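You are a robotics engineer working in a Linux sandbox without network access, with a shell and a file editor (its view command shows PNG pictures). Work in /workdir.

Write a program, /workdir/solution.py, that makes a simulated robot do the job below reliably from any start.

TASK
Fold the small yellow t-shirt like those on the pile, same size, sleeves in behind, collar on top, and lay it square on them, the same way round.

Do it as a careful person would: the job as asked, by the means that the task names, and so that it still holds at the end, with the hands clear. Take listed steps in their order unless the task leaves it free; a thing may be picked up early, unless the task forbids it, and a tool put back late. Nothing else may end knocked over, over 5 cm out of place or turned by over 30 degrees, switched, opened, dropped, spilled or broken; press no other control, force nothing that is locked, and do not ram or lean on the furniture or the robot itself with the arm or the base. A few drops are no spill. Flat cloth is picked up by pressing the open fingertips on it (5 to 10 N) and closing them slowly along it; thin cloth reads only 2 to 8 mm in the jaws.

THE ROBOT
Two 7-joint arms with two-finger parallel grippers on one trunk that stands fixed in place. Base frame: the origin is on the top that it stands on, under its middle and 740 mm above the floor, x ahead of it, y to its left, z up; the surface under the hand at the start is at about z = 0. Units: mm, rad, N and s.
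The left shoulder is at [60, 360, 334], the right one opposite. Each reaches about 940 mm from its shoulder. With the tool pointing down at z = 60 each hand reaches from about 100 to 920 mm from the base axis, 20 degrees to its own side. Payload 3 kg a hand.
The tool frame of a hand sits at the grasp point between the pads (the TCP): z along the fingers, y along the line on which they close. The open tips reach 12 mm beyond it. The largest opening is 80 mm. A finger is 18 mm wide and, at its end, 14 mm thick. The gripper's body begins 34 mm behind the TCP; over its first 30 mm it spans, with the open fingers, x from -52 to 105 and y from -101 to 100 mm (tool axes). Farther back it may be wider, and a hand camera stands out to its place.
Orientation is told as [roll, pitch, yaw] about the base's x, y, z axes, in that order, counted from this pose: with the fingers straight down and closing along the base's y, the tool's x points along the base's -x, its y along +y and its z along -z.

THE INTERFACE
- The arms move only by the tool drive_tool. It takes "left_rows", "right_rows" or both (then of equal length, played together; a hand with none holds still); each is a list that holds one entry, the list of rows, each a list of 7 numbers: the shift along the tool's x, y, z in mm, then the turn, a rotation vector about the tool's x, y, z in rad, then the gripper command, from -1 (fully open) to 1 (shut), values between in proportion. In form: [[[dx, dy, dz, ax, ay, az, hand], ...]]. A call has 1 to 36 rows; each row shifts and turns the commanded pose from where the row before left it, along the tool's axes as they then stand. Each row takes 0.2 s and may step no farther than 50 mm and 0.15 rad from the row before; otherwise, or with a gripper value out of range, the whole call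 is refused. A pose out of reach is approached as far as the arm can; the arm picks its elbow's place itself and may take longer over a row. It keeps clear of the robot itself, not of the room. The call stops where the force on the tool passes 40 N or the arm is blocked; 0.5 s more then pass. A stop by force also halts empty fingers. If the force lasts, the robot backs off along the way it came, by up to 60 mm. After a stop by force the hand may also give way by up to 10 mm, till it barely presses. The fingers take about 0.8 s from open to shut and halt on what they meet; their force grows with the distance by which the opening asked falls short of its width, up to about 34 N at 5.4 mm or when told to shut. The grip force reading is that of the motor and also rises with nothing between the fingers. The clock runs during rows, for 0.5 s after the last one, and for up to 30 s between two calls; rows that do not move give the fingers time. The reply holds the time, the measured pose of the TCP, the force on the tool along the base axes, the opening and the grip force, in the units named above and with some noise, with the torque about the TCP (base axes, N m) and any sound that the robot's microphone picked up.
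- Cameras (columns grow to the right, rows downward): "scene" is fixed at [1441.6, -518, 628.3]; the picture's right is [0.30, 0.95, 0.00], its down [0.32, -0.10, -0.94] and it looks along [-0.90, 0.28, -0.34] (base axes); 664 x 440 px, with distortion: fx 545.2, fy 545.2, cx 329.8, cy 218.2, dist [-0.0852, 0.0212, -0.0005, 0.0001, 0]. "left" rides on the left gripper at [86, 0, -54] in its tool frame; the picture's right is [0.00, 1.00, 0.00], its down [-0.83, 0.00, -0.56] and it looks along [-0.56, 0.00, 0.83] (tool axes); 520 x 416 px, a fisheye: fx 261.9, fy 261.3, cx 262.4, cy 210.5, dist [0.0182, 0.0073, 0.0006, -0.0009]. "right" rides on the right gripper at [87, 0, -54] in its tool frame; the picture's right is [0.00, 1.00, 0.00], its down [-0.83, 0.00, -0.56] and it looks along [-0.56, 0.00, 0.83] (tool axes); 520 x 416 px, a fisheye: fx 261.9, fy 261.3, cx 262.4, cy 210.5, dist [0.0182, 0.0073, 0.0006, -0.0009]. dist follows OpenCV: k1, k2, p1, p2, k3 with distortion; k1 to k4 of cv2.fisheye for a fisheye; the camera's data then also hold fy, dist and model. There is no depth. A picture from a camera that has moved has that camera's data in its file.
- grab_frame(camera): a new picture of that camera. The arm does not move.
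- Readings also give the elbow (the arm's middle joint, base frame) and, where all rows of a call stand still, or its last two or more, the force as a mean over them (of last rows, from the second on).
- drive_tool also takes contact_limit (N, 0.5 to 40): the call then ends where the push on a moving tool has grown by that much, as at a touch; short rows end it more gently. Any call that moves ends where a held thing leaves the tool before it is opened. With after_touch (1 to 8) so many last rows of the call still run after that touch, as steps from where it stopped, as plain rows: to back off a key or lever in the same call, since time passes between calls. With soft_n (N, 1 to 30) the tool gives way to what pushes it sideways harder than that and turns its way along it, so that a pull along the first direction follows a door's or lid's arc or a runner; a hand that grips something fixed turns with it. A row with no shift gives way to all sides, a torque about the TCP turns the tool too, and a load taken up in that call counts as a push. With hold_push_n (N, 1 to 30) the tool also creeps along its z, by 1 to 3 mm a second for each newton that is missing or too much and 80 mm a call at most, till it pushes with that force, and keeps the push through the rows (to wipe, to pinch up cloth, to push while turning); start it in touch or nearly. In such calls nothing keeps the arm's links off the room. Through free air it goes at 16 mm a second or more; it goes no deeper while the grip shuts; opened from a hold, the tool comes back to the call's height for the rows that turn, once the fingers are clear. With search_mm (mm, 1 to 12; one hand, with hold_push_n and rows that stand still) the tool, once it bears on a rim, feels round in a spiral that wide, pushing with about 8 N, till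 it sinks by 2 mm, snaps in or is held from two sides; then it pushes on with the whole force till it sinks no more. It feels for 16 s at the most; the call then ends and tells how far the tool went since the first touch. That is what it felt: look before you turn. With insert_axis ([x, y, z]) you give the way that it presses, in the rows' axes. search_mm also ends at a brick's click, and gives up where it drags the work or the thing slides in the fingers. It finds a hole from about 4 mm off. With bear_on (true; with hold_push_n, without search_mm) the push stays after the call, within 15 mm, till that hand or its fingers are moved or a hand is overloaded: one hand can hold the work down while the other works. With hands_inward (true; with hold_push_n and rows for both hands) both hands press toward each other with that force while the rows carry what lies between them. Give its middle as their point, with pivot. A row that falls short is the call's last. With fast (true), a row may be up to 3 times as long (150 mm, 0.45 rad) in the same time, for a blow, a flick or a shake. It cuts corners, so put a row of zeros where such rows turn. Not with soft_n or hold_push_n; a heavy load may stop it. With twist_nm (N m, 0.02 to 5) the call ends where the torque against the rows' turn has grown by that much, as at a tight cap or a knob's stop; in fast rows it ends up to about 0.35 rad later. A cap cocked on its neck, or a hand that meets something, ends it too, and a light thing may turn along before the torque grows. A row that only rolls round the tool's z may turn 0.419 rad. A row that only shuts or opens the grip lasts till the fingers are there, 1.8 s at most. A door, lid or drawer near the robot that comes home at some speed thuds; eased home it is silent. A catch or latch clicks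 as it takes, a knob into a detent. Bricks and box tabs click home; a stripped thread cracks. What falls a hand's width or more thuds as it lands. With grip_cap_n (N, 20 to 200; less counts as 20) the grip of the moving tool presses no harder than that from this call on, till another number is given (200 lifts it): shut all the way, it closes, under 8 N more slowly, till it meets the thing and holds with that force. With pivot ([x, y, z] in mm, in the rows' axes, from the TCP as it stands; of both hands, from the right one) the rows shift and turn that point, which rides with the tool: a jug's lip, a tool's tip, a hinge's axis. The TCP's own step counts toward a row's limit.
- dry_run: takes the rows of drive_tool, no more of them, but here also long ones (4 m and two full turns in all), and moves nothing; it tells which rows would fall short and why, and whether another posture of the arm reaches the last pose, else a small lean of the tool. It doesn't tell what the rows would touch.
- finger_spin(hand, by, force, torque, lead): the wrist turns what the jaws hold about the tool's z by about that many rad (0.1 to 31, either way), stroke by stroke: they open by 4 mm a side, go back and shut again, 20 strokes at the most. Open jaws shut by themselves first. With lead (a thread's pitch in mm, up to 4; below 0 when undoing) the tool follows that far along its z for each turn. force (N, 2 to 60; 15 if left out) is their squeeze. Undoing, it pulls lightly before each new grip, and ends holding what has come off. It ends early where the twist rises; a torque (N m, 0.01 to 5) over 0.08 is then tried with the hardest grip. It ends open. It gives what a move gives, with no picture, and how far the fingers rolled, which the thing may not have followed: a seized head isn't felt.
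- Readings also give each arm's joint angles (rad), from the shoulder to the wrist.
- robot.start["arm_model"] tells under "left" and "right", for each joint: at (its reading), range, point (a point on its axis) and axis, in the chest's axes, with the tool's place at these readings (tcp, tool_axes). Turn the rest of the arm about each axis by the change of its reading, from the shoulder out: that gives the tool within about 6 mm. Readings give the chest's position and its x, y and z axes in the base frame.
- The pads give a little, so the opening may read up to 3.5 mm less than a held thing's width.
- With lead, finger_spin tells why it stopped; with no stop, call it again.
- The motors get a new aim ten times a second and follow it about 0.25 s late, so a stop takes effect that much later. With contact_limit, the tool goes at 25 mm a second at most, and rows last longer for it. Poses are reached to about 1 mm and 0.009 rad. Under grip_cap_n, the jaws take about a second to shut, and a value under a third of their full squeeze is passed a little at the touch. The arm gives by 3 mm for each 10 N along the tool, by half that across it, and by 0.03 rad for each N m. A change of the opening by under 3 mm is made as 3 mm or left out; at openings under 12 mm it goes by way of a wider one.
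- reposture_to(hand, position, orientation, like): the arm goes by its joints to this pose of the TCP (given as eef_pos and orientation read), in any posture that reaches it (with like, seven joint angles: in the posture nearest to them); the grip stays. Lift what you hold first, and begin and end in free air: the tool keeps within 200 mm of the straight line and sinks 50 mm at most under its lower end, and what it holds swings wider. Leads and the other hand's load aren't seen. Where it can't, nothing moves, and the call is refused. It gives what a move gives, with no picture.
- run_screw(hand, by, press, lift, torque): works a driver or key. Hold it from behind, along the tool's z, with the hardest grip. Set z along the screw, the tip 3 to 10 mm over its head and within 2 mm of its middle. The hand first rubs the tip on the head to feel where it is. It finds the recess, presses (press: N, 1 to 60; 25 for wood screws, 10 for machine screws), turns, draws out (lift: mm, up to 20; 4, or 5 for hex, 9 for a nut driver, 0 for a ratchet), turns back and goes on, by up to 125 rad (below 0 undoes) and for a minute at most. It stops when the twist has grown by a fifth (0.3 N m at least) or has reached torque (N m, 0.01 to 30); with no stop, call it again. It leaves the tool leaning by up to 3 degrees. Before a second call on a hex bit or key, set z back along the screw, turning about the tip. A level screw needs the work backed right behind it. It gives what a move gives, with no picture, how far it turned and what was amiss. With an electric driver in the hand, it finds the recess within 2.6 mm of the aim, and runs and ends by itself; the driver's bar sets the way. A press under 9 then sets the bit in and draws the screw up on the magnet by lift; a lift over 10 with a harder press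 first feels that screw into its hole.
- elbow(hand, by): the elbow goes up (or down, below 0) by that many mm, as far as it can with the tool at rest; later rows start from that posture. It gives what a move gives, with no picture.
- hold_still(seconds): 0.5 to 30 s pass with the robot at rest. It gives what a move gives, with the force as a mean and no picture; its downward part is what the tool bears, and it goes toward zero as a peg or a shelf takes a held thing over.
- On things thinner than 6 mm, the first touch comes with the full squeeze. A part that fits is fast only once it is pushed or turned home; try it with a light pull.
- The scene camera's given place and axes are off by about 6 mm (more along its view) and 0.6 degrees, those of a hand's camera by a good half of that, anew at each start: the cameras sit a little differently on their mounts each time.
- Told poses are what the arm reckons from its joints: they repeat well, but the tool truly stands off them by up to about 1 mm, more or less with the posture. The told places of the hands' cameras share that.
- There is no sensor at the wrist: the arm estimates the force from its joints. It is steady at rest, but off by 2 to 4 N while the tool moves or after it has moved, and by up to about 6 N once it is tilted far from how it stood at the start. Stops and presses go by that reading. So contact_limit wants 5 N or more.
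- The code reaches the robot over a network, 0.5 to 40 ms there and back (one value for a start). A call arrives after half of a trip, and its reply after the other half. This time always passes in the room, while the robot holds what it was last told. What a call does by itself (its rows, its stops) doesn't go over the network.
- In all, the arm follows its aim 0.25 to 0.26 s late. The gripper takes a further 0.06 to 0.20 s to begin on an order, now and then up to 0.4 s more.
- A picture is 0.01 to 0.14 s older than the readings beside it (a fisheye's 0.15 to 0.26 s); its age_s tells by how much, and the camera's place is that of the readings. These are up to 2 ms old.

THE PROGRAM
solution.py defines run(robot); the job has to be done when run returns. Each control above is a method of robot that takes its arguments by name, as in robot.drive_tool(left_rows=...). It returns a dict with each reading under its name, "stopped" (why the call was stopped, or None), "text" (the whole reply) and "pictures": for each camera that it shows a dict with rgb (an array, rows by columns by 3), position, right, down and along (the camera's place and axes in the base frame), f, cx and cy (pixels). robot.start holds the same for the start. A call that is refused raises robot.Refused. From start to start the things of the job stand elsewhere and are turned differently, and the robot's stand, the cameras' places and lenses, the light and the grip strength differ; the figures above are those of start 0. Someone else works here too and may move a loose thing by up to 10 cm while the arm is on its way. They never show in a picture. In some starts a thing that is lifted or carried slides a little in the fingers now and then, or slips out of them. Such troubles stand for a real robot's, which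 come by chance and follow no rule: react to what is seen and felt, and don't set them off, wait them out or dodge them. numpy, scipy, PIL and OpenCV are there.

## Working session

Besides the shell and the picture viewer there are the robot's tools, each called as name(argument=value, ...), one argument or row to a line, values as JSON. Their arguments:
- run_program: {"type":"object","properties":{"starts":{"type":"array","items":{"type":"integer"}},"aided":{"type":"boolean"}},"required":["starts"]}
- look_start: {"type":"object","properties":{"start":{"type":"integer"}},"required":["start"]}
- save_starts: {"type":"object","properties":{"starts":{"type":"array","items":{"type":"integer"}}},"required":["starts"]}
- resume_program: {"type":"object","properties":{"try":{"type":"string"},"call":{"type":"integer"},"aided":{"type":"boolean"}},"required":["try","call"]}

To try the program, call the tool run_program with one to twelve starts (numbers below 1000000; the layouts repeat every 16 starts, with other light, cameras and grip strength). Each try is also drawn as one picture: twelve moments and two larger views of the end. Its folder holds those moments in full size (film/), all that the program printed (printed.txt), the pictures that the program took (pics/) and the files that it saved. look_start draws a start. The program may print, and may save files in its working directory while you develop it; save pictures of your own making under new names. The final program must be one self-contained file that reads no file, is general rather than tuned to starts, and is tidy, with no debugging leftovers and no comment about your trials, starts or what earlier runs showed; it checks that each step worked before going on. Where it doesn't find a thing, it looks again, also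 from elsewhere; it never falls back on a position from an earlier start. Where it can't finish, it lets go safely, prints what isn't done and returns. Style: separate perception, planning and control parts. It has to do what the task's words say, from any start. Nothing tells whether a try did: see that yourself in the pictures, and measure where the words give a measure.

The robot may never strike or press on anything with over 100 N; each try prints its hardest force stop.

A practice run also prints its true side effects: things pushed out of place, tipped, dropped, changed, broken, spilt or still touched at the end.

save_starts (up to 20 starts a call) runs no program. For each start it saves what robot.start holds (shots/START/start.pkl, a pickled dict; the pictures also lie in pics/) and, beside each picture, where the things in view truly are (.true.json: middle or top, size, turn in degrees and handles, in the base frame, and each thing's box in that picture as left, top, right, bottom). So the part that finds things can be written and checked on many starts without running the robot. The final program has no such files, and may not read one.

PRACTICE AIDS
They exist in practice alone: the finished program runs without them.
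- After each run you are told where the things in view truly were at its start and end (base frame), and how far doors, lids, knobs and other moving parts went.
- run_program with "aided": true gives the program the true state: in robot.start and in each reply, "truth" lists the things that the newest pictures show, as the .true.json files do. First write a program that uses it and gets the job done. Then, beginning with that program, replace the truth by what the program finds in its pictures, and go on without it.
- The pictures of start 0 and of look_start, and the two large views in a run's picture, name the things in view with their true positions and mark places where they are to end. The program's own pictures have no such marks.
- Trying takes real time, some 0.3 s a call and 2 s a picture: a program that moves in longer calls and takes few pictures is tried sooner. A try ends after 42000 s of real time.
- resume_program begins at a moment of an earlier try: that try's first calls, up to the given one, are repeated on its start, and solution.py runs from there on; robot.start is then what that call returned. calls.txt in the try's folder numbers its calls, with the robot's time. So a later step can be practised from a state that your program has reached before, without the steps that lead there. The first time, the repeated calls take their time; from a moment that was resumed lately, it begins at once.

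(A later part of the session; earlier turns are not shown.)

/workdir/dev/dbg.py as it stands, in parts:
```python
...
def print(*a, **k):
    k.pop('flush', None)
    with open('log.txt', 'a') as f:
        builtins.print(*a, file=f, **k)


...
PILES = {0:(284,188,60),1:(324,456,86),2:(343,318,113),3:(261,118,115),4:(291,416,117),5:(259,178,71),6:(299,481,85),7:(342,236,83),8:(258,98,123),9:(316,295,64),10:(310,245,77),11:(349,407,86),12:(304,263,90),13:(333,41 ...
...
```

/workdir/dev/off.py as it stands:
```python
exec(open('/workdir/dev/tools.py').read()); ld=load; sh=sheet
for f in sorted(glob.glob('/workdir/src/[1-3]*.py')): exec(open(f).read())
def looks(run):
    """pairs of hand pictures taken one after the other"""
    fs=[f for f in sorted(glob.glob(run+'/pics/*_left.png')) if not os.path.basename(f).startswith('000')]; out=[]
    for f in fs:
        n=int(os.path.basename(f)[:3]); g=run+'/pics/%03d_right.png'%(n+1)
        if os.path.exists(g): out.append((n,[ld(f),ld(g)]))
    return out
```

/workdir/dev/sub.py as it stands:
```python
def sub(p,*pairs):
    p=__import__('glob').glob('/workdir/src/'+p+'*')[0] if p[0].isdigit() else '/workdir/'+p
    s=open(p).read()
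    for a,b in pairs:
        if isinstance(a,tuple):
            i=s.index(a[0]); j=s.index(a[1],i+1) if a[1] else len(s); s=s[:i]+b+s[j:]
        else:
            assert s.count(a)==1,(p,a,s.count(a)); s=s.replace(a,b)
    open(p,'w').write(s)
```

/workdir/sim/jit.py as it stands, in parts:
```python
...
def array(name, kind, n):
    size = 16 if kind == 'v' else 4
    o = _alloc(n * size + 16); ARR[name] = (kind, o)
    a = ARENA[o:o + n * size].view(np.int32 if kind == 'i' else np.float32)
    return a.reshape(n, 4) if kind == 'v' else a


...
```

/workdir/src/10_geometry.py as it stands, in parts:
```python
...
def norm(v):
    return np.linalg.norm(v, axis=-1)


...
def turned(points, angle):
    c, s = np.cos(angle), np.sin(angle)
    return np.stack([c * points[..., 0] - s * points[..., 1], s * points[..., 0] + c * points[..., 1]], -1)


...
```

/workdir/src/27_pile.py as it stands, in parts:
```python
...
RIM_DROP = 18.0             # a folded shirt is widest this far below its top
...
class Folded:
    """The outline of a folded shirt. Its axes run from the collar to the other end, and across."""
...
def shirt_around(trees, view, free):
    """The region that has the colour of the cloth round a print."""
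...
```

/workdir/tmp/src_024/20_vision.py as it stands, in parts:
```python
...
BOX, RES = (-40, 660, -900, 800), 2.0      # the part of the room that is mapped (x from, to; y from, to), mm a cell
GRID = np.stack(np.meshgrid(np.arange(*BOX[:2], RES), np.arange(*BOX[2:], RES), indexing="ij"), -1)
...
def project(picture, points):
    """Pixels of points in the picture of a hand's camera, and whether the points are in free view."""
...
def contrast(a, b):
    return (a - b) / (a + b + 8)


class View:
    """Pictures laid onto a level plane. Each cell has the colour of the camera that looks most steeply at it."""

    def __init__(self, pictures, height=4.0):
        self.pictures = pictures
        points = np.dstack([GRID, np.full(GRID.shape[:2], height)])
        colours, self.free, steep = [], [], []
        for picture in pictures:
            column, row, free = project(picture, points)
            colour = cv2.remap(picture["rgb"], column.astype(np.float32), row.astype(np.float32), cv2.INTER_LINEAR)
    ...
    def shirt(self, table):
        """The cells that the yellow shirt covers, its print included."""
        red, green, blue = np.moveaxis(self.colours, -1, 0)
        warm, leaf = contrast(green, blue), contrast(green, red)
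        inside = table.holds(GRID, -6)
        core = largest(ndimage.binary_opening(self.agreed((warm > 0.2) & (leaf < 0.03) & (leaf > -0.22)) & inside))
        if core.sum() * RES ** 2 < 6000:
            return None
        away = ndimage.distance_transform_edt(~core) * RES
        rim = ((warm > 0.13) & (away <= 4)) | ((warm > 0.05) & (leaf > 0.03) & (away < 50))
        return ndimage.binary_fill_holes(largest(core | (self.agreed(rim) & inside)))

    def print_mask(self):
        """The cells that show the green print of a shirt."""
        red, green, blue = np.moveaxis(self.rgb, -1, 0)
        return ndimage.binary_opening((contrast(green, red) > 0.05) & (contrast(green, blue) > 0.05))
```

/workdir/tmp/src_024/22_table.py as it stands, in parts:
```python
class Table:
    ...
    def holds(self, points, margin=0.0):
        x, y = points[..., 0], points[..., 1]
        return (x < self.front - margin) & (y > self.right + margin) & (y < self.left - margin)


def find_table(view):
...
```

```bash
cd /workdir && cat > tmp/p9.py <<'E'
exec(open('/workdir/dev/off.py').read())
r='/workdir/runs/025_start9/pics/'
P=[ld(r+f) for f in ('004_left.png','005_right.png','009_left.png')]
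T=find_table(View(P[:2])); print(T.__dict__)
ims=[]
for picture in (P[0],P[2]):
    top=40;table=T
    view, eye = View([picture], top - RIM_DROP), picture["position"]
    behind = eye[:2] + (GRID - eye[:2]) * eye[2] / (eye[2] - top)
    free = view.seen & table.holds(behind, 6) & (GRID[..., 0] > 40) & (contrast(view.rgb[..., 0], view.rgb[..., 2]) < 0.2)
    labels = ndimage.label(ndimage.binary_closing(view.print_mask() & free, iterations=3))[0]
    print(np.bincount(labels.ravel())*4)
    for label in np.flatnonzero(np.bincount(labels.ravel()) * RES ** 2 > 1200)[1:]:
        shape, trees = shirt_around(labels == label, view, free), GRID[labels == label]
        pile = shape and Folded(shape, trees.mean(0) - shape.centre, trees, top)
        print(label,trees.mean(0),shape and (pile.fill,pile.length,pile.width))
    ims.append(picture['rgb'])
cv2.imwrite('/workdir/tmp/a.png',np.hstack(ims)[:,:,::-1])
E
python3 tmp/p9.py
```

```text
{'front': np.float64(514.0), 'right': np.float64(-798.0), 'left': np.float64(692.0)}
[1189612     304      84]
[1189556     372      32      20      20]
```

View /workdir/tmp/a.png

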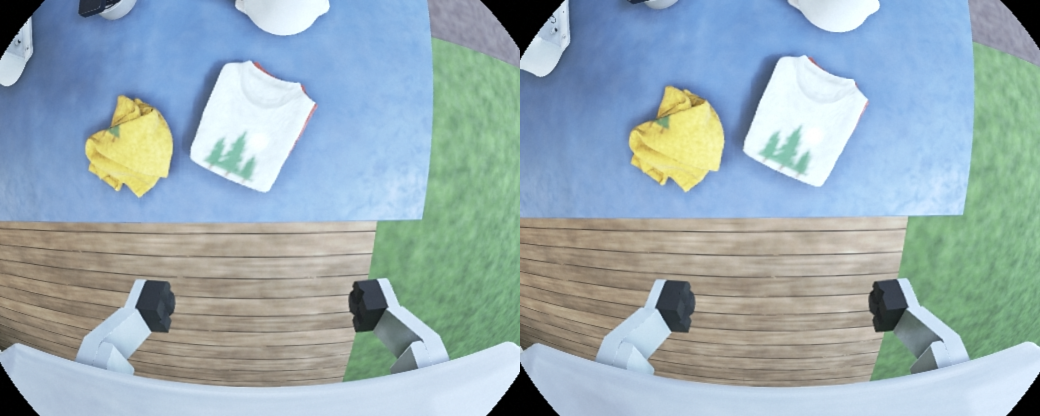

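```bash
cd /workdir && ls shots | sort -n | tr '\n' ' '; echo; ls runs | sed 's/.*start//' | sort -n | uniq | tr '\n' ' '; echo; cat > tmp/col.py <<'E'
exec(open('/workdir/dev/off.py').read())
exec([l for l in open('/workdir/dev/dbg.py') if l.startswith('PILES')][0])
seen={}
def sample(p,c,u,v,z):
    pts=np.array([[*(np.array(c[:2])+turned(np.array([a,b],float),np.radians(c[2]-90))),z] for a in u for b in v])
    col,row,free=project(p,pts)
    if free.mean()<.9: return None
    return p['rgb'][row[free].round().astype(int),col[free].round().astype(int)].astype(float)
for d in sorted(glob.glob('/workdir/runs/*_start*'))[::-1]+sorted(glob.glob('/workdir/shots/*')):
    k=int(d.split('start')[-1].split('/')[-1]); c=PILES[k%16]
    for cam in ('left','right'):
        if (k,cam) in seen: continue
        for f in sorted(glob.glob(d+'/pics/*_%s.png'%cam))[:2]:
            try: p=ld(f)
            except Exception as e: continue
            t=sample(p,c,range(10,100,3),range(-55,55,3),42); cl=sample(p,c,range(-50,-10,3),range(-70,70,3),42)
            if t is None or cl is None: continue
            g=contrast(t[:,1],t[:,0]); t=np.median(t[g>np.percentile(g,70)],0); cl=np.median(cl,0)
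            body=np.median(p['rgb'][396:412,150:370].reshape(-1,3),0)
            v=View([p]); m=v.seen&(GRID[...,0]>150)&(GRID[...,0]<440)&(abs(GRID[...,1])<600); tb=np.median(v.rgb[m],0)
            seen[k,cam]=t,cl,body,tb; break
for k in sorted(seen):
    t,cl,b,tb=seen[k]; w=b.mean()/b
    f=lambda x:'%5.2f %5.2f'%(contrast(x[1],x[0]),contrast(x[1],x[2]))
    print(k[0],k[1][0],'print',f(t),'|',f(t*w),' cloth',cl.astype(int),f(cl*w),' body',b.astype(int),' table',f(tb),'|',f(tb*w))
E
python3 tmp/col.py
```

```text
0 1 2 3 4 5 6 7 8 9 10 11 12 13 14 15 
0 1 2 3 4 5 6 7 8 9 10 11 12 13 14 15 16 17 18 19 20 21 22 25 27 29 31 
0 l print  0.15  0.13 |  0.12  0.13  cloth [208 213 209] -0.01  0.01  body [131 138 139]  table  0.08 -0.08 |  0.06 -0.08
0 r print  0.10  0.12 |  0.10  0.09  cloth [213 211 202] -0.00 -0.01  body [145 144 135]  table  0.07 -0.05 |  0.07 -0.08
1 l print  0.14  0.11 |  0.02 -0.10  cloth [255 255 255] -0.12 -0.22  body [135 173 111]  table  0.04 -0.03 | -0.08 -0.24
2 l print  0.15  0.12 |  0.16  0.04  cloth [232 235 231]  0.02 -0.07  body [149 144 124]  table  0.07 -0.06 |  0.09 -0.13
3 l print  0.17  0.07 |  0.16  0.09  cloth [183 189 195]  0.01  0.01  body [172 175 185]  table  0.11 -0.11 |  0.10 -0.08
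3 r print  0.16  0.05 |  0.13  0.09  cloth [163 171 175] -0.01  0.03  body [112 119 129]  table  0.12 -0.13 |  0.10 -0.09
4 l print  0.15  0.10 |  0.13  0.12  cloth [207 212 213] -0.01  0.02  body [149 156 163]  table  0.08 -0.09 |  0.06 -0.06
5 l print  0.14  0.12 |  0.13  0.11  cloth [194 194 191] -0.01  0.00  body [136 139 137]  table  0.06 -0.05 |  0.05 -0.06
5 r print  0.10  0.09 |  0.17 -0.02  cloth [235 234 231]  0.07 -0.10  body [148 129 103]  table  0.07 -0.07 |  0.14 -0.18
6 l print  0.14  0.11 |  0.12  0.12  cloth [173 173 170] -0.02  0.02  body [124 129 132]  table  0.03 -0.04 |  0.01 -0.03
7 l print  0.15  0.10 |  0.14  0.12  cloth [196 200 199]  0.00  0.02  body [146 148 153]  table  0.07 -0.08 |  0.06 -0.07
7 r print  0.11  0.08 |  0.17 -0.01  cloth [208 210 210]  0.07 -0.09  body [123 108  90]  table  0.09 -0.10 |  0.15 -0.19
8 l print  0.11  0.10 |  0.06 -0.07  cloth [239 242 238] -0.04 -0.16  body [128 142 101]  table  0.06 -0.01 |  0.00 -0.18
8 r print  0.07  0.07 |  0.06  0.07  cloth [237 236 234] -0.01  0.01  body [150 153 155]  table -0.02  0.00 | -0.03  0.01
9 l print  0.16  0.04 |  0.12  0.08  cloth [233 247 254] -0.01  0.03  body [197 215 233]  table  0.12 -0.09 |  0.07 -0.05
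10 l print  0.14  0.12 |  0.14  0.12  cloth [199 198 193] -0.01  0.02  body [164 165 167]  table  0.06 -0.06 |  0.06 -0.06
10 r print  0.10  0.08 |  0.10  0.08  cloth [194 192 188] -0.00  0.01  body [149 148 147]  table  0.07 -0.07 |  0.08 -0.07
11 l print  0.14  0.14 |  0.15  0.12  cloth [197 198 192]  0.01 -0.01  body [170 168 161]  table  0.09 -0.07 |  0.09 -0.09
12 l print  0.16  0.09 |  0.14  0.12  cloth [200 209 210] -0.00  0.02  body [183 193 204]  table  0.10 -0.09 |  0.07 -0.06
12 r print  0.09  0.04 |  0.08  0.07  cloth [194 198 201] -0.01  0.01  body [158 163 170]  table  0.08 -0.08 |  0.07 -0.06
13 l print  0.14  0.13 |  0.21  0.01  cloth [240 239 229]  0.07 -0.10  body [157 135 105]  table  0.06 -0.04 |  0.13 -0.17
15 l print  0.16  0.10 |  0.20  0.02  cloth [208 217 216]  0.07 -0.08  body [136 124 104]  table  0.10 -0.09 |  0.14 -0.17
16 l print  0.15  0.13 |  0.21  0.02  cloth [208 210 205]  0.07 -0.10  body [118 104  83]  table  0.08 -0.08 |  0.14 -0.19
16 r print  0.11  0.09 |  0.11  0.09  cloth [219 221 219]  0.00  0.01  body [161 162 163]  table  0.08 -0.08 |  0.08 -0.07
17 l print  0.12  0.13 |  0.11  0.12  cloth [236 231 219] -0.02  0.02  body [162 166 164]  table  0.02 -0.02 |  0.01 -0.02
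18 l print  0.15  0.12 |  0.19  0.02  cloth [229 229 224]  0.05 -0.09  body [102  93  76]  table  0.08 -0.08 |  0.13 -0.17
19 l print  0.11  0.13 |  0.13  0.13  cloth [208 202 188]  0.00  0.04  body [190 184 184]  table  0.06  0.01 |  0.08  0.01
19 r print  0.08  0.10 |  0.11  0.08  cloth [183 179 175]  0.02 -0.00  body [135 128 125]  table  0.03 -0.05 |  0.06 -0.06
20 l print  0.14  0.08 |  0.20  0.01  cloth [237 228 226]  0.05 -0.07  body [167 145 124]  table  0.06 -0.07 |  0.12 -0.14
21 l print  0.18  0.09 |  0.14  0.11  cloth [222 232 236] -0.01  0.01  body [156 168 175]  table  0.11 -0.09 |  0.07 -0.07
21 r print  0.12  0.06 |  0.08  0.08  cloth [206 211 213] -0.03  0.02  body [139 151 158]  table  0.10 -0.09 |  0.06 -0.06
22 l print  0.16  0.11 |  0.13  0.13  cloth [186 189 185] -0.03  0.03  body [129 138 144]  table  0.04 -0.03 |  0.00 -0.01
25 l print  0.17  0.10 |  0.15  0.12  cloth [181 189 187] -0.00  0.02  body [174 183 189]  table  0.11 -0.08 |  0.08 -0.07
27 l print  0.13  0.11 |  0.12  0.09  cloth [222 220 221] -0.01 -0.02  body [161 164 157]  table -0.05 -0.02 | -0.06 -0.04
29 l print  0.15  0.13 |  0.12  0.14  cloth [203 206 196] -0.02  0.03  body [144 151 152]  table  0.08 -0.05 |  0.05 -0.04
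31 l print  0.12  0.12 |  0.13  0.12  cloth [210 204 200] -0.00  0.01  body [128 125 126]  table  0.04 -0.07 |  0.06 -0.07
```

```bash
cd /workdir && python3 - <<'E'
exec(open('dev/sub.py').read())
sub('20',('''class View:
''','''def is_print(colours):
    """Whether colours are the green of the shirts' print, be the light warm or cold."""
    red, green, blue = np.moveaxis(colours, -1, 0)
    return (contrast(green, red) > 0.04) & (contrast(green, red) + contrast(green, blue) > 0.12)


class View:
'''),('''((warm > 0.05) & (leaf > 0.03) & (away < 50))''','''(is_print(self.colours) & (away < 50))'''),
('''        red, green, blue = np.moveaxis(self.rgb, -1, 0)
        return ndimage.binary_opening((contrast(green, red) > 0.05) & (contrast(green, blue) > 0.05))''','''        return ndimage.binary_opening(is_print(self.rgb))'''))
E
python3 tmp/p9.py
```

```text
{'front': np.float64(514.0), 'right': np.float64(-798.0), 'left': np.float64(692.0)}
[1186300     352    3348]
2 [381.71326165 255.6702509 ] (np.float64(0.9325050137382437), np.float64(219.91029380076418), np.float64(181.52076168168028))
[1186244     404    3352]
2 [381.6300716  257.21718377] (np.float64(0.9339231516028441), np.float64(219.37671651651192), np.float64(181.31501213549862))
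```

save_starts(
  starts=[1008,1009,1010,1011,1012,1013,1014,1015,1016,1017,1018,1019,1020,1021,1022,1023,1024,1025,1026,1027],
)

```text
shots/1008: start.pkl, pics/000_scene.true.json, pics/000_right.true.json, pics/000_left.true.json
shots/1009: start.pkl, pics/000_scene.true.json, pics/000_right.true.json, pics/000_left.true.json
shots/1010: start.pkl, pics/000_scene.true.json, pics/000_right.true.json, pics/000_left.true.json
shots/1011: start.pkl, pics/000_scene.true.json, pics/000_right.true.json, pics/000_left.true.json
shots/1012: start.pkl, pics/000_scene.true.json, pics/000_right.true.json, pics/000_left.true.json
shots/1013: start.pkl, pics/000_scene.true.json, pics/000_right.true.json, pics/000_left.true.json
shots/1014: start.pkl, pics/000_scene.true.json, pics/000_right.true.json, pics/000_left.true.json
shots/1015: start.pkl, pics/000_scene.true.json, pics/000_right.true.json, pics/000_left.true.json
shots/1016: start.pkl, pics/000_scene.true.json, pics/000_right.true.json, pics/000_left.true.json
shots/1017: start.pkl, pics/000_scene.true.json, pics/000_right.true.json, pics/000_left.true.json
shots/1018: start.pkl, pics/000_scene.true.json, pics/000_right.true.json, pics/000_left.true.json
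shots/1019: start.pkl, pics/000_scene.true.json, pics/000_right.true.json, pics/000_left.true.json
shots/1020: start.pkl, pics/000_scene.true.json, pics/000_right.true.json, pics/000_left.true.json
shots/1021: start.pkl, pics/000_scene.true.json, pics/000_right.true.json, pics/000_left.true.json
shots/1022: start.pkl, pics/000_scene.true.json, pics/000_right.true.json, pics/000_left.true.json
shots/1023: start.pkl, pics/000_scene.true.json, pics/000_right.true.json, pics/000_left.true.json
shots/1024: start.pkl, pics/000_scene.true.json, pics/000_right.true.json, pics/000_left.true.json
shots/1025: start.pkl, pics/000_scene.true.json, pics/000_right.true.json, pics/000_left.true.json
shots/1026: start.pkl, pics/000_scene.true.json, pics/000_right.true.json, pics/000_left.true.json
shots/1027: start.pkl, pics/000_scene.true.json, pics/000_right.true.json, pics/000_left.true.json
```

save_starts(
  starts=[1028,1029,1030,1031,1032,1033,1034,1035,1036,1037,1038,1039,1040,1041,1042,1043,1044,1045,1046,1047],
)

```text
shots/1028: start.pkl, pics/000_scene.true.json, pics/000_right.true.json, pics/000_left.true.json
shots/1029: start.pkl, pics/000_scene.true.json, pics/000_right.true.json, pics/000_left.true.json
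shots/1030: start.pkl, pics/000_scene.true.json, pics/000_right.true.json, pics/000_left.true.json
shots/1031: start.pkl, pics/000_scene.true.json, pics/000_right.true.json, pics/000_left.true.json
shots/1032: start.pkl, pics/000_scene.true.json, pics/000_right.true.json, pics/000_left.true.json
shots/1033: start.pkl, pics/000_scene.true.json, pics/000_right.true.json, pics/000_left.true.json
shots/1034: start.pkl, pics/000_scene.true.json, pics/000_right.true.json, pics/000_left.true.json
shots/1035: start.pkl, pics/000_scene.true.json, pics/000_right.true.json, pics/000_left.true.json
shots/1036: start.pkl, pics/000_scene.true.json, pics/000_right.true.json, pics/000_left.true.json
shots/1037: start.pkl, pics/000_scene.true.json, pics/000_right.true.json, pics/000_left.true.json
shots/1038: start.pkl, pics/000_scene.true.json, pics/000_right.true.json, pics/000_left.true.json
shots/1039: start.pkl, pics/000_scene.true.json, pics/000_right.true.json, pics/000_left.true.json
shots/1040: start.pkl, pics/000_scene.true.json, pics/000_right.true.json, pics/000_left.true.json
shots/1041: start.pkl, pics/000_scene.true.json, pics/000_right.true.json, pics/000_left.true.json
shots/1042: start.pkl, pics/000_scene.true.json, pics/000_right.true.json, pics/000_left.true.json
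shots/1043: start.pkl, pics/000_scene.true.json, pics/000_right.true.json, pics/000_left.true.json
shots/1044: start.pkl, pics/000_scene.true.json, pics/000_right.true.json, pics/000_left.true.json
shots/1045: start.pkl, pics/000_scene.true.json, pics/000_right.true.json, pics/000_left.true.json
shots/1046: start.pkl, pics/000_scene.true.json, pics/000_right.true.json, pics/000_left.true.json
shots/1047: start.pkl, pics/000_scene.true.json, pics/000_right.true.json, pics/000_left.true.json
```

```bash
cd /workdir && python3 - <<'E'
import cv2,numpy as np
ims=[cv2.resize(cv2.imread('shots/%d/pics/000_left.png'%k)[:260],(234,117),interpolation=cv2.INTER_AREA) for k in range(1008,1048)]
cv2.imwrite('tmp/a.png',np.vstack([np.hstack(ims[i:i+5]) for i in range(0,40,5)]))
E
```

```text
(no output)
```

View /workdir/tmp/a.png

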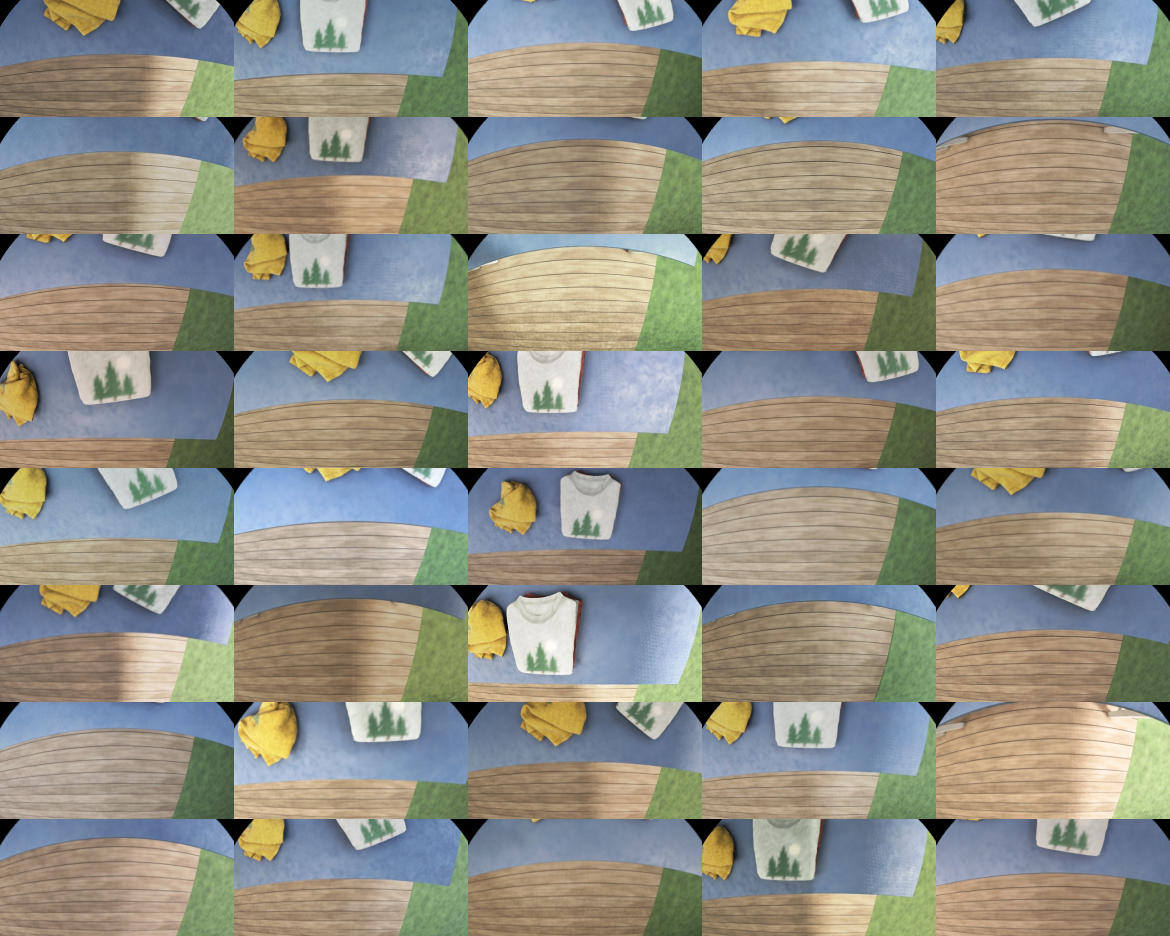

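```bash
cd /workdir && cat > tmp/col.py <<'E'
exec(open('/workdir/dev/off.py').read())
exec([l for l in open('/workdir/dev/dbg.py') if l.startswith('PILES')][0])
def sample(p,pts):
    col,row,free=project(p,pts)
    if free.mean()<.7: return None
    return p['rgb'][row[free].round().astype(int),col[free].round().astype(int)].astype(float)
R={'print':[],'table':[],'yellow':[],'floor':[],'white':[]}
for k in list(range(16))+list(range(1008,1048)):
    c=PILES[k%16]; front=466 if k%16 in (6,15) else 508
    for cam in ('left','right'):
        p=ld('/workdir/shots/%d/pics/000_%s.png'%(k,cam)); p['rgb']=cv2.GaussianBlur(p['rgb'],(0,0),.8)
        t=sample(p,np.array([[*(np.array(c[:2])+turned(np.array([a,b],float),np.radians(c[2]-90))),42] for a in range(30,100,2) for b in range(-55,55,2)]))
        if t is not None:
            g=contrast(t[:,1],t[:,0]); R['print'].append((k,cam,np.median(t[g>np.percentile(g,70)],0))); R['white'].append((k,cam,np.median(t[g<np.percentile(g,30)],0)))
        v=View([p]); y=v.seen&(contrast(v.rgb[...,0],v.rgb[...,2])>.2)&(GRID[...,0]<front-20)&(GRID[...,0]>150)&(norm(GRID-c[:2])>170)&(abs(GRID[...,1])<500)
        if y.sum()>500: R['yellow'].append((k,cam,np.median(v.rgb[y],0)))
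        m=v.seen&(GRID[...,0]>front-40)&(GRID[...,0]<front-15)&(abs(GRID[...,1])<600)
        if m.sum()>200: R['table'].append((k,cam,np.median(v.rgb[m],0)))
        m=v.seen&(GRID[...,0]>front+25)&(abs(GRID[...,1]-p['position'][1])<150)
        if m.sum()>200: R['floor'].append((k,cam,np.median(v.rgb[m],0)))
for n,l in R.items():
    x=np.array([a[2] for a in l]); r,g,b=x.T
    print(n,len(l))
    for name,val in (('leaf',contrast(g,r)),('warm',contrast(g,b)),('sum',contrast(g,r)+contrast(g,b)),('b-r',contrast(b,r)),('G',g)):
        print('   ',name,np.percentile(val,[0,10,50,90,100]).round(2),l[val.argmin()][:2],l[val.argmax()][:2])
E
python3 tmp/col.py
```

```text
print 26
    leaf [0.09 0.12 0.14 0.16 0.18] (1015, 'right') (1028, 'left')
    warm [0.09 0.1  0.12 0.14 0.14] (1015, 'right') (11, 'left')
    sum [0.19 0.24 0.26 0.29 0.3 ] (1015, 'right') (1009, 'left')
    b-r [-0.02 -0.01  0.02  0.05  0.06] (1021, 'left') (15, 'left')
    G [100.   105.5  126.25 147.5  190.  ] (1046, 'left') (1, 'left')
table 111
    leaf [0.02 0.05 0.07 0.1  0.13] (1023, 'left') (3, 'right')
    warm [-0.14 -0.12 -0.09 -0.06 -0.04] (3, 'left') (1045, 'right')
    sum [-0.05 -0.03 -0.01  0.    0.03] (1033, 'left') (1020, 'left')
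    b-r [0.08 0.12 0.16 0.22 0.27] (1023, 'left') (3, 'right')
    G [ 99.51 118.53 144.16 172.82 205.09] (1034, 'left') (8, 'left')
yellow 65
    leaf [-0.11 -0.1  -0.08 -0.06 -0.04] (1014, 'left') (1028, 'left')
    warm [0.28 0.33 0.35 0.38 0.39] (1029, 'right') (1021, 'left')
    sum [0.22 0.25 0.28 0.3  0.31] (1029, 'right') (1028, 'left')
    b-r [-0.48 -0.45 -0.42 -0.38 -0.33] (1014, 'left') (1029, 'right')
    G [120.91 144.22 168.83 199.22 210.63] (7, 'left') (1039, 'left')
floor 112
    leaf [-0.1  -0.09 -0.06 -0.04 -0.02] (1023, 'left') (1020, 'right')
    warm [0.04 0.07 0.09 0.12 0.14] (1029, 'right') (1034, 'right')
    sum [-0.01  0.01  0.03  0.05  0.07] (1029, 'right') (1020, 'left')
    b-r [-0.23 -0.2  -0.16 -0.1  -0.06] (1034, 'right') (9, 'left')
    G [ 97.77 124.63 150.62 180.86 222.45] (3, 'right') (8, 'left')
white 26
    leaf [-0.02 -0.01  0.    0.02  0.03] (1023, 'left') (15, 'left')
    warm [0.   0.   0.02 0.03 0.04] (1028, 'left') (1014, 'left')
    sum [0.   0.   0.02 0.03 0.06] (6, 'left') (1046, 'left')
    b-r [-0.05 -0.04 -0.01  0.01  0.02] (1014, 'left') (15, 'left')
    G [181.  185.  203.5 230.5 255. ] (6, 'left') (1, 'left')
```

```bash
cd /workdir && cat tmp/k2.py tmp/k4.py; time python3 tmp/k3.py
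```

```text
__name__='x'; exec(open('/workdir/tmp/k.py').read())
class P: top=42; length=222; width=183; centre=np.array([349.,407]); angle=0.
P.local=Folded.local; P.distance=Folded.distance; P.place=Folded.place; room.pile=P()
def why(rows):
    S=np.array([[ch[h].strains(p.joints[None],p.pos,o,room)[1][0] for p,o in zip(rows[h],rows[OTHER[h]])] for h in HANDS]); j,i,k=np.unravel_index(S.argmax(),S.shape)
    return "%s-%s@%d/%d"%("lr"[j],"gap trunk ground limit stretch wall miss q3 q5 q6".split()[k],i,len(S[0]))
if sys.argv[0].endswith('k2.py'):
  for span in (100,75,55,40):
    for y in (-30,-240):
      for a in (0,np.pi):
        c=np.array([400.,y]); g=Grasp(c+span/2*heading(a),c-span/2*heading(a)); way=approaching_way(g,room,70)
        way.append({h: dict(point,pos=point["pos"]-[0,0,18]) for h,point in way[-1].items()})
        rows,s=plan_rows(ch,room,begin(Pair(380,y,430,260)),way,True); print(span,y,round(a,1),'%.2f'%s,why(rows),[rows[h][-1].lean.round(2) for h in HANDS])
exec(open('/workdir/tmp/k3.py').read())
_b=best
def best(now,ways):
    r=_b(now,ways); print('--',r[1:])
    for i in range(0,len(r[0]['left']),3):
        o=''
        for h in HANDS:
            p=r[0][h][i]; S=ch[h].strains(p.joints[None],p.pos,r[0][OTHER[h]][i],room)[1][0]
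            o+=' | %s y%.1f %s %s %s%.1f'%(p.pos.round().astype(int) if h=='left' else '',p.yaw,p.lean.round(1),p.joints.round(1),"gap trunk ground limit stretch wall miss q3 q5 q6".split()[S.argmax()],S.max())
        print(' '.join(o.split()))
    return r
k=int(sys.argv[1]); print(ch['left'].range.T.round(1)); print(one(PILES[k],512,float(sys.argv[2])))
0 (284, 188, 60) 0.5 | 0 0.5  | 0 0.2  [0.1 0. ]                  0.2 | 0 0.1  | 0 0.2  [ 0.1 -0.2]               
1 (324, 456, 86) 0.7 | 0 0.5  | 0 0.5  [0.2 0.1]                  0.6 | 0 0.4  | 0 0.5  [-0.3 -0.1]               
2 (343, 318, 113) 0.6 | 0 0.4  | 0 0.4  [0.2 0.1]                  0.4 | 0 0.4  | 0 0.3  [0.  0.1]                 
3 (261, 118, 115) 0.6 | 0 0.4  | 0 0.6  [-0.7 -0.1]                0.1 | 0 0.1  | 0 0.5  [-0.4  0.2]               
4 (291, 416, 117) 0.7 | 0 0.4  | 0 0.4  [0.2 0.1]                  0.6 | 1 0.4  | 0 0.6  [-0.1  0.1]               
5 (259, 178, 71) 0.5 | 0 0.4  | 0 0.5  [ 0.1 -0. ]                0.2 | 0 0.1  | 0 0.5  [ 0.1 -0.2]               
6 (299, 481, 85) 0.6 | 2 0.4  | 0 0.5  [0.2 0.2]                  0.7 | 0 0.5  | 0 0.6  [-0.3 -0.3]               
7 (342, 236, 83) 0.6 | 0 0.3  | 0 0.0  [0.2 0.2]                  0.1 | 0 0.4  | 0 0.2  [ 0.1 -0.2]               
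8 (258, 98, 123) 0.7 | 0 0.6  | 0 0.6  [-0.8  0.1]                0.2 | 0 0.1  | 0 0.6  [-0.5  0.3]               
9 (316, 295, 64) 0.6 | 0 0.2  | 0 0.4  [ 0.2 -0.1]                0.4 | 0 0.4  | 0 0.6  [ 0.1 -0.4]               
10 (310, 245, 77) 0.5 | 0 0.3  | 0 0.2  [0.2 0.1]                  0.2 | 0 0.4  | 0 0.2  [ 0.1 -0.2]               
11 (349, 407, 86) 0.7 | 0 0.4  | 0 0.3  [0.3 0.1]                  0.6 | 0 0.4  | 0 0.3  [-0.3 -0.1]               
12 (304, 263, 90) 0.5 | 0 0.3  | 0 0.5  [0.2 0.1]                  0.4 | 0 0.4  | 0 0.5  [-0.  -0.2]               
13 (333, 419, 66) 0.7 | 0 0.4  | 0 0.4  [0.3 0.1]                  0.6 | 0 0.4  | 0 0.5  [ 0.1 -0.4]               
14 (313, 217, 83) 0.5 | 0 0.3  | 0 0.4  [0.2 0.2]                  0.2 | 0 0.4  | 0 0.2  [ 0.1 -0.2]               
15 (238, 542, 98) 0.6 | 1 0.9 r-miss | 0 1.1 r-trunk@16/43 [0.  0.2] 0.7 | 0 0.6  | 1 1.8 r-miss@35/36 [-0.3  0.1]   
real	0m9.380s
user	0m9.510s
sys	0m0.043s
```

```bash
cd /workdir && sed -i 's/one(PILES\[k\],512/one(PILES[k],466 if k in (6,15) else 512/' tmp/k4.py && python3 tmp/k4.py 15 3.14 | cut -c1-170 | tail -32
```

```text
[[-2.9 -1.7 -2.9  0.1 -2.9 -0.6 -3.6]
 [ 2.9  1.7  2.9  3.   2.9  3.1  2.1]]
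-- (np.float64(0.6004936346990277), 0)
| [311 -20 47] y-0.0 [-0.1 -0.2] [ 0.3 0.5 0.6 2.4 -1.1 0.5 1.9] limit0.3 | y3.1 [ 0. -0.8] [ 0.8 0.7 -0.2 1.9 0.6 1.3 -2.9] gap0.1
| [315 -15 96] y-0.0 [-0. -0.3] [ 0.2 0.3 0.7 2.5 -1.1 0.5 1.9] q30.2 | y3.1 [-0. -0.9] [ 0.8 0.6 -0.2 1.8 0.5 1.5 -2.8] gap0.0
| [326 0 176] y-0.0 [ 0.1 -0.5] [ 0.2 -0.1 0.8 2.7 -0.9 0.3 1.8] q30.3 | y3.1 [-0.2 -1.1] [ 0.7 0.7 -0.1 1.6 0.5 1.9 -2.7] gap0.0
| [337 15 256] y-0.0 [ 0.1 -0.4] [ 0.5 -0.4 0.5 2.7 -0.2 0.4 1.1] q60.0 | y3.1 [-0.2 -1.1] [ 0.7 0.7 -0.1 1.4 0.5 2.1 -2.6] gap0.0
| [363 42 283] y-0.2 [ 0.2 -0.4] [ 0.7 -0.4 0.2 2.8 -0. 0.4 0.7] q60.0 | y2.9 [-0.2 -1.1] [ 0.7 0.7 -0.2 1.4 0.6 2.1 -2.4] gap0.0
| [399 74 285] y-0.5 [ 0.2 -0.4] [ 0.9 -0.4 -0.3 2.8 0.2 0.4 -0. ] q60.0 | y2.6 [-0.3 -1.1] [ 0.6 0.6 -0.2 1.4 0.8 2. -2.2] gap0.0
| [439 104 287] y-0.8 [ 0.2 -0.4] [ 1.1 -0.4 -0.5 2.7 0.2 0.4 -0.5] q30.0 | y2.3 [-0.4 -1.1] [ 0.6 0.6 -0.2 1.6 1. 1.9 -2.1] gap0.0
| [481 131 289] y-1.2 [ 0.1 -0.3] [ 1.1 -0.3 -0.7 2.5 0.1 0.7 -0.8] q30.2 | y2.0 [-0.4 -1. ] [ 0.7 0.5 -0.3 1.7 1.1 1.6 -1.9] q50.1
| [525 155 291] y-1.5 [ 0.2 -0.2] [ 1.2 -0.1 -0.8 2.2 0.2 1. -1.2] q30.3 | y1.7 [-0.5 -0.9] [ 0.7 0.4 -0.3 1.8 1.1 1.4 -1.7] q50.1
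| [508 246 294] y-1.5 [ 0.2 -0.3] [ 1.1 -0.2 -0.9 2.3 0.2 1.1 -1.4] q30.4 | y1.6 [-0.5 -0.8] [ 0.9 0.5 -0.3 1.7 1.1 1.2 -1.5] q50.1
| [461 373 297] y-1.5 [ 0.1 -0. ] [ 0.8 -0.5 -0.8 2.5 -0.3 1.1 -1.3] q30.3 | y1.6 [-0.4 -0.8] [ 1. 0.6 -0.2 1.4 1.1 1.1 -1.3] q50.1
| [414 499 300] y-1.5 [0.2 0.1] [ 0.6 -0.6 -0.8 2.5 -0.5 1.3 -1.4] q30.3 | y1.7 [-0.4 -0.9] [ 1.1 0.9 -0.1 1. 1.2 1. -1.2] q50.1
| [387 570 302] y-1.4 [0.2 0.1] [ 0.5 -0.6 -0.9 2.5 -0.6 1.3 -1.5] q30.4 | y1.7 [-0.2 -1.1] [ 1.2 1.1 -0.1 0.7 1.2 0.7 -1.3] stretch0.5
-- (np.float64(1.7669543465112878), 1)
| [345 584 302] y-1.4 [0.2 0.1] [-0.5 -0.4 -0.1 2.6 -0.2 1.2 -1.9] gap0.1 | y1.7 [-0.1 -1.1] [ 1.2 1. -0. 0.9 1.3 0.6 -1.4] q50.3
| [232 584 302] y-1.4 [ 0.4 -0.2] [-0.6 -0.6 -0.2 2.6 -0.2 1.5 -2.1] gap0.1 | y1.7 [-0.4 -1. ] [ 1.3 0.9 -0. 1.1 1.2 0.7 -1.2] q50.2
| [195 578 283] y-1.4 [ 0.6 -0.4] [-0.6 -0.4 -0.3 2.6 -0.2 1.6 -2.2] gap0.2 | y1.7 [-0.5 -0.8] [ 1.3 1. -0.1 0.9 1.1 0.9 -1. ] trunk0.6
| [179 576 275] y-1.4 [ 0.6 -0.4] [-0.6 -0.4 -0.3 2.6 -0.2 1.7 -2.2] gap0.2 | y1.7 [-0.8 -0.8] [ 1.2 1.1 0. 0.8 1.2 1.1 -0.9] trunk0.6
| [163 574 267] y-1.4 [ 0.7 -0.4] [-0.7 -0.4 -0.3 2.6 -0.2 1.7 -2.3] gap0.3 | y1.7 [-1. -0.9] [ 1.2 1.1 0.2 0.8 1.4 1.2 -1.1] trunk0.7
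| [156 573 256] y-1.4 [ 0.7 -0.4] [-0.7 -0.3 -0.3 2.6 -0.3 1.7 -2.2] gap0.2 | y1.7 [-1.2 -1. ] [ 1.1 1.3 0.3 0.7 1.4 1.3 -1.1] trunk0.6
| [174 575 225] y-1.4 [ 0.7 -0.5] [-0.7 -0.3 -0.3 2.6 -0.2 1.5 -2.3] gap0.0 | y1.7 [-1.1 -1.1] [ 1.1 1.2 0.2 0.8 1.4 1.2 -1.2] trunk0.5
| [211 581 180] y-1.4 [ 0.6 -0.5] [-0.6 -0.1 -0.3 2.6 -0.1 1.4 -2.3] gap0.0 | y1.7 [-0.8 -1.1] [ 1.2 1.2 0.2 0.8 1.4 1. -1.3] stretch0.4
| [245 585 147] y-1.4 [ 0.7 -0.4] [-0.6 0.1 -0.3 2.5 -0.1 1.3 -2.2] gap0.0 | y1.7 [-0.5 -1.1] [ 1.2 1.2 0.1 0.8 1.4 0.8 -1.4] q50.3
| [273 589 121] y-1.4 [ 0.7 -0.4] [-0.5 0.2 -0.2 2.5 -0.1 1.3 -2.2] gap0.1 | y1.7 [-0.3 -1.1] [ 1.2 1.3 0.1 0.8 1.4 0.6 -1.6] stretch0.4
| [297 593 100] y-1.4 [ 0.7 -0.4] [-0.5 0.3 -0.2 2.4 -0. 1.3 -2.2] gap0.1 | y1.7 [-0.1 -1.1] [ 1.3 1.4 -0. 0.6 1.4 0.5 -1.5] stretch0.7
| [325 597 78] y-1.4 [ 0.7 -0.3] [-0.5 0.4 -0.2 2.3 -0. 1.2 -2.1] gap0.0 | y1.7 [ 0.1 -0.9] [ 1.2 1.5 0.1 0.5 0.7 0.3 -1.1] stretch0.9
('0.7 | 0 0.6  | 1 1.8 r-miss@35/36 [-0.3  0.1]', np.float64(1.7669543465112878))
```

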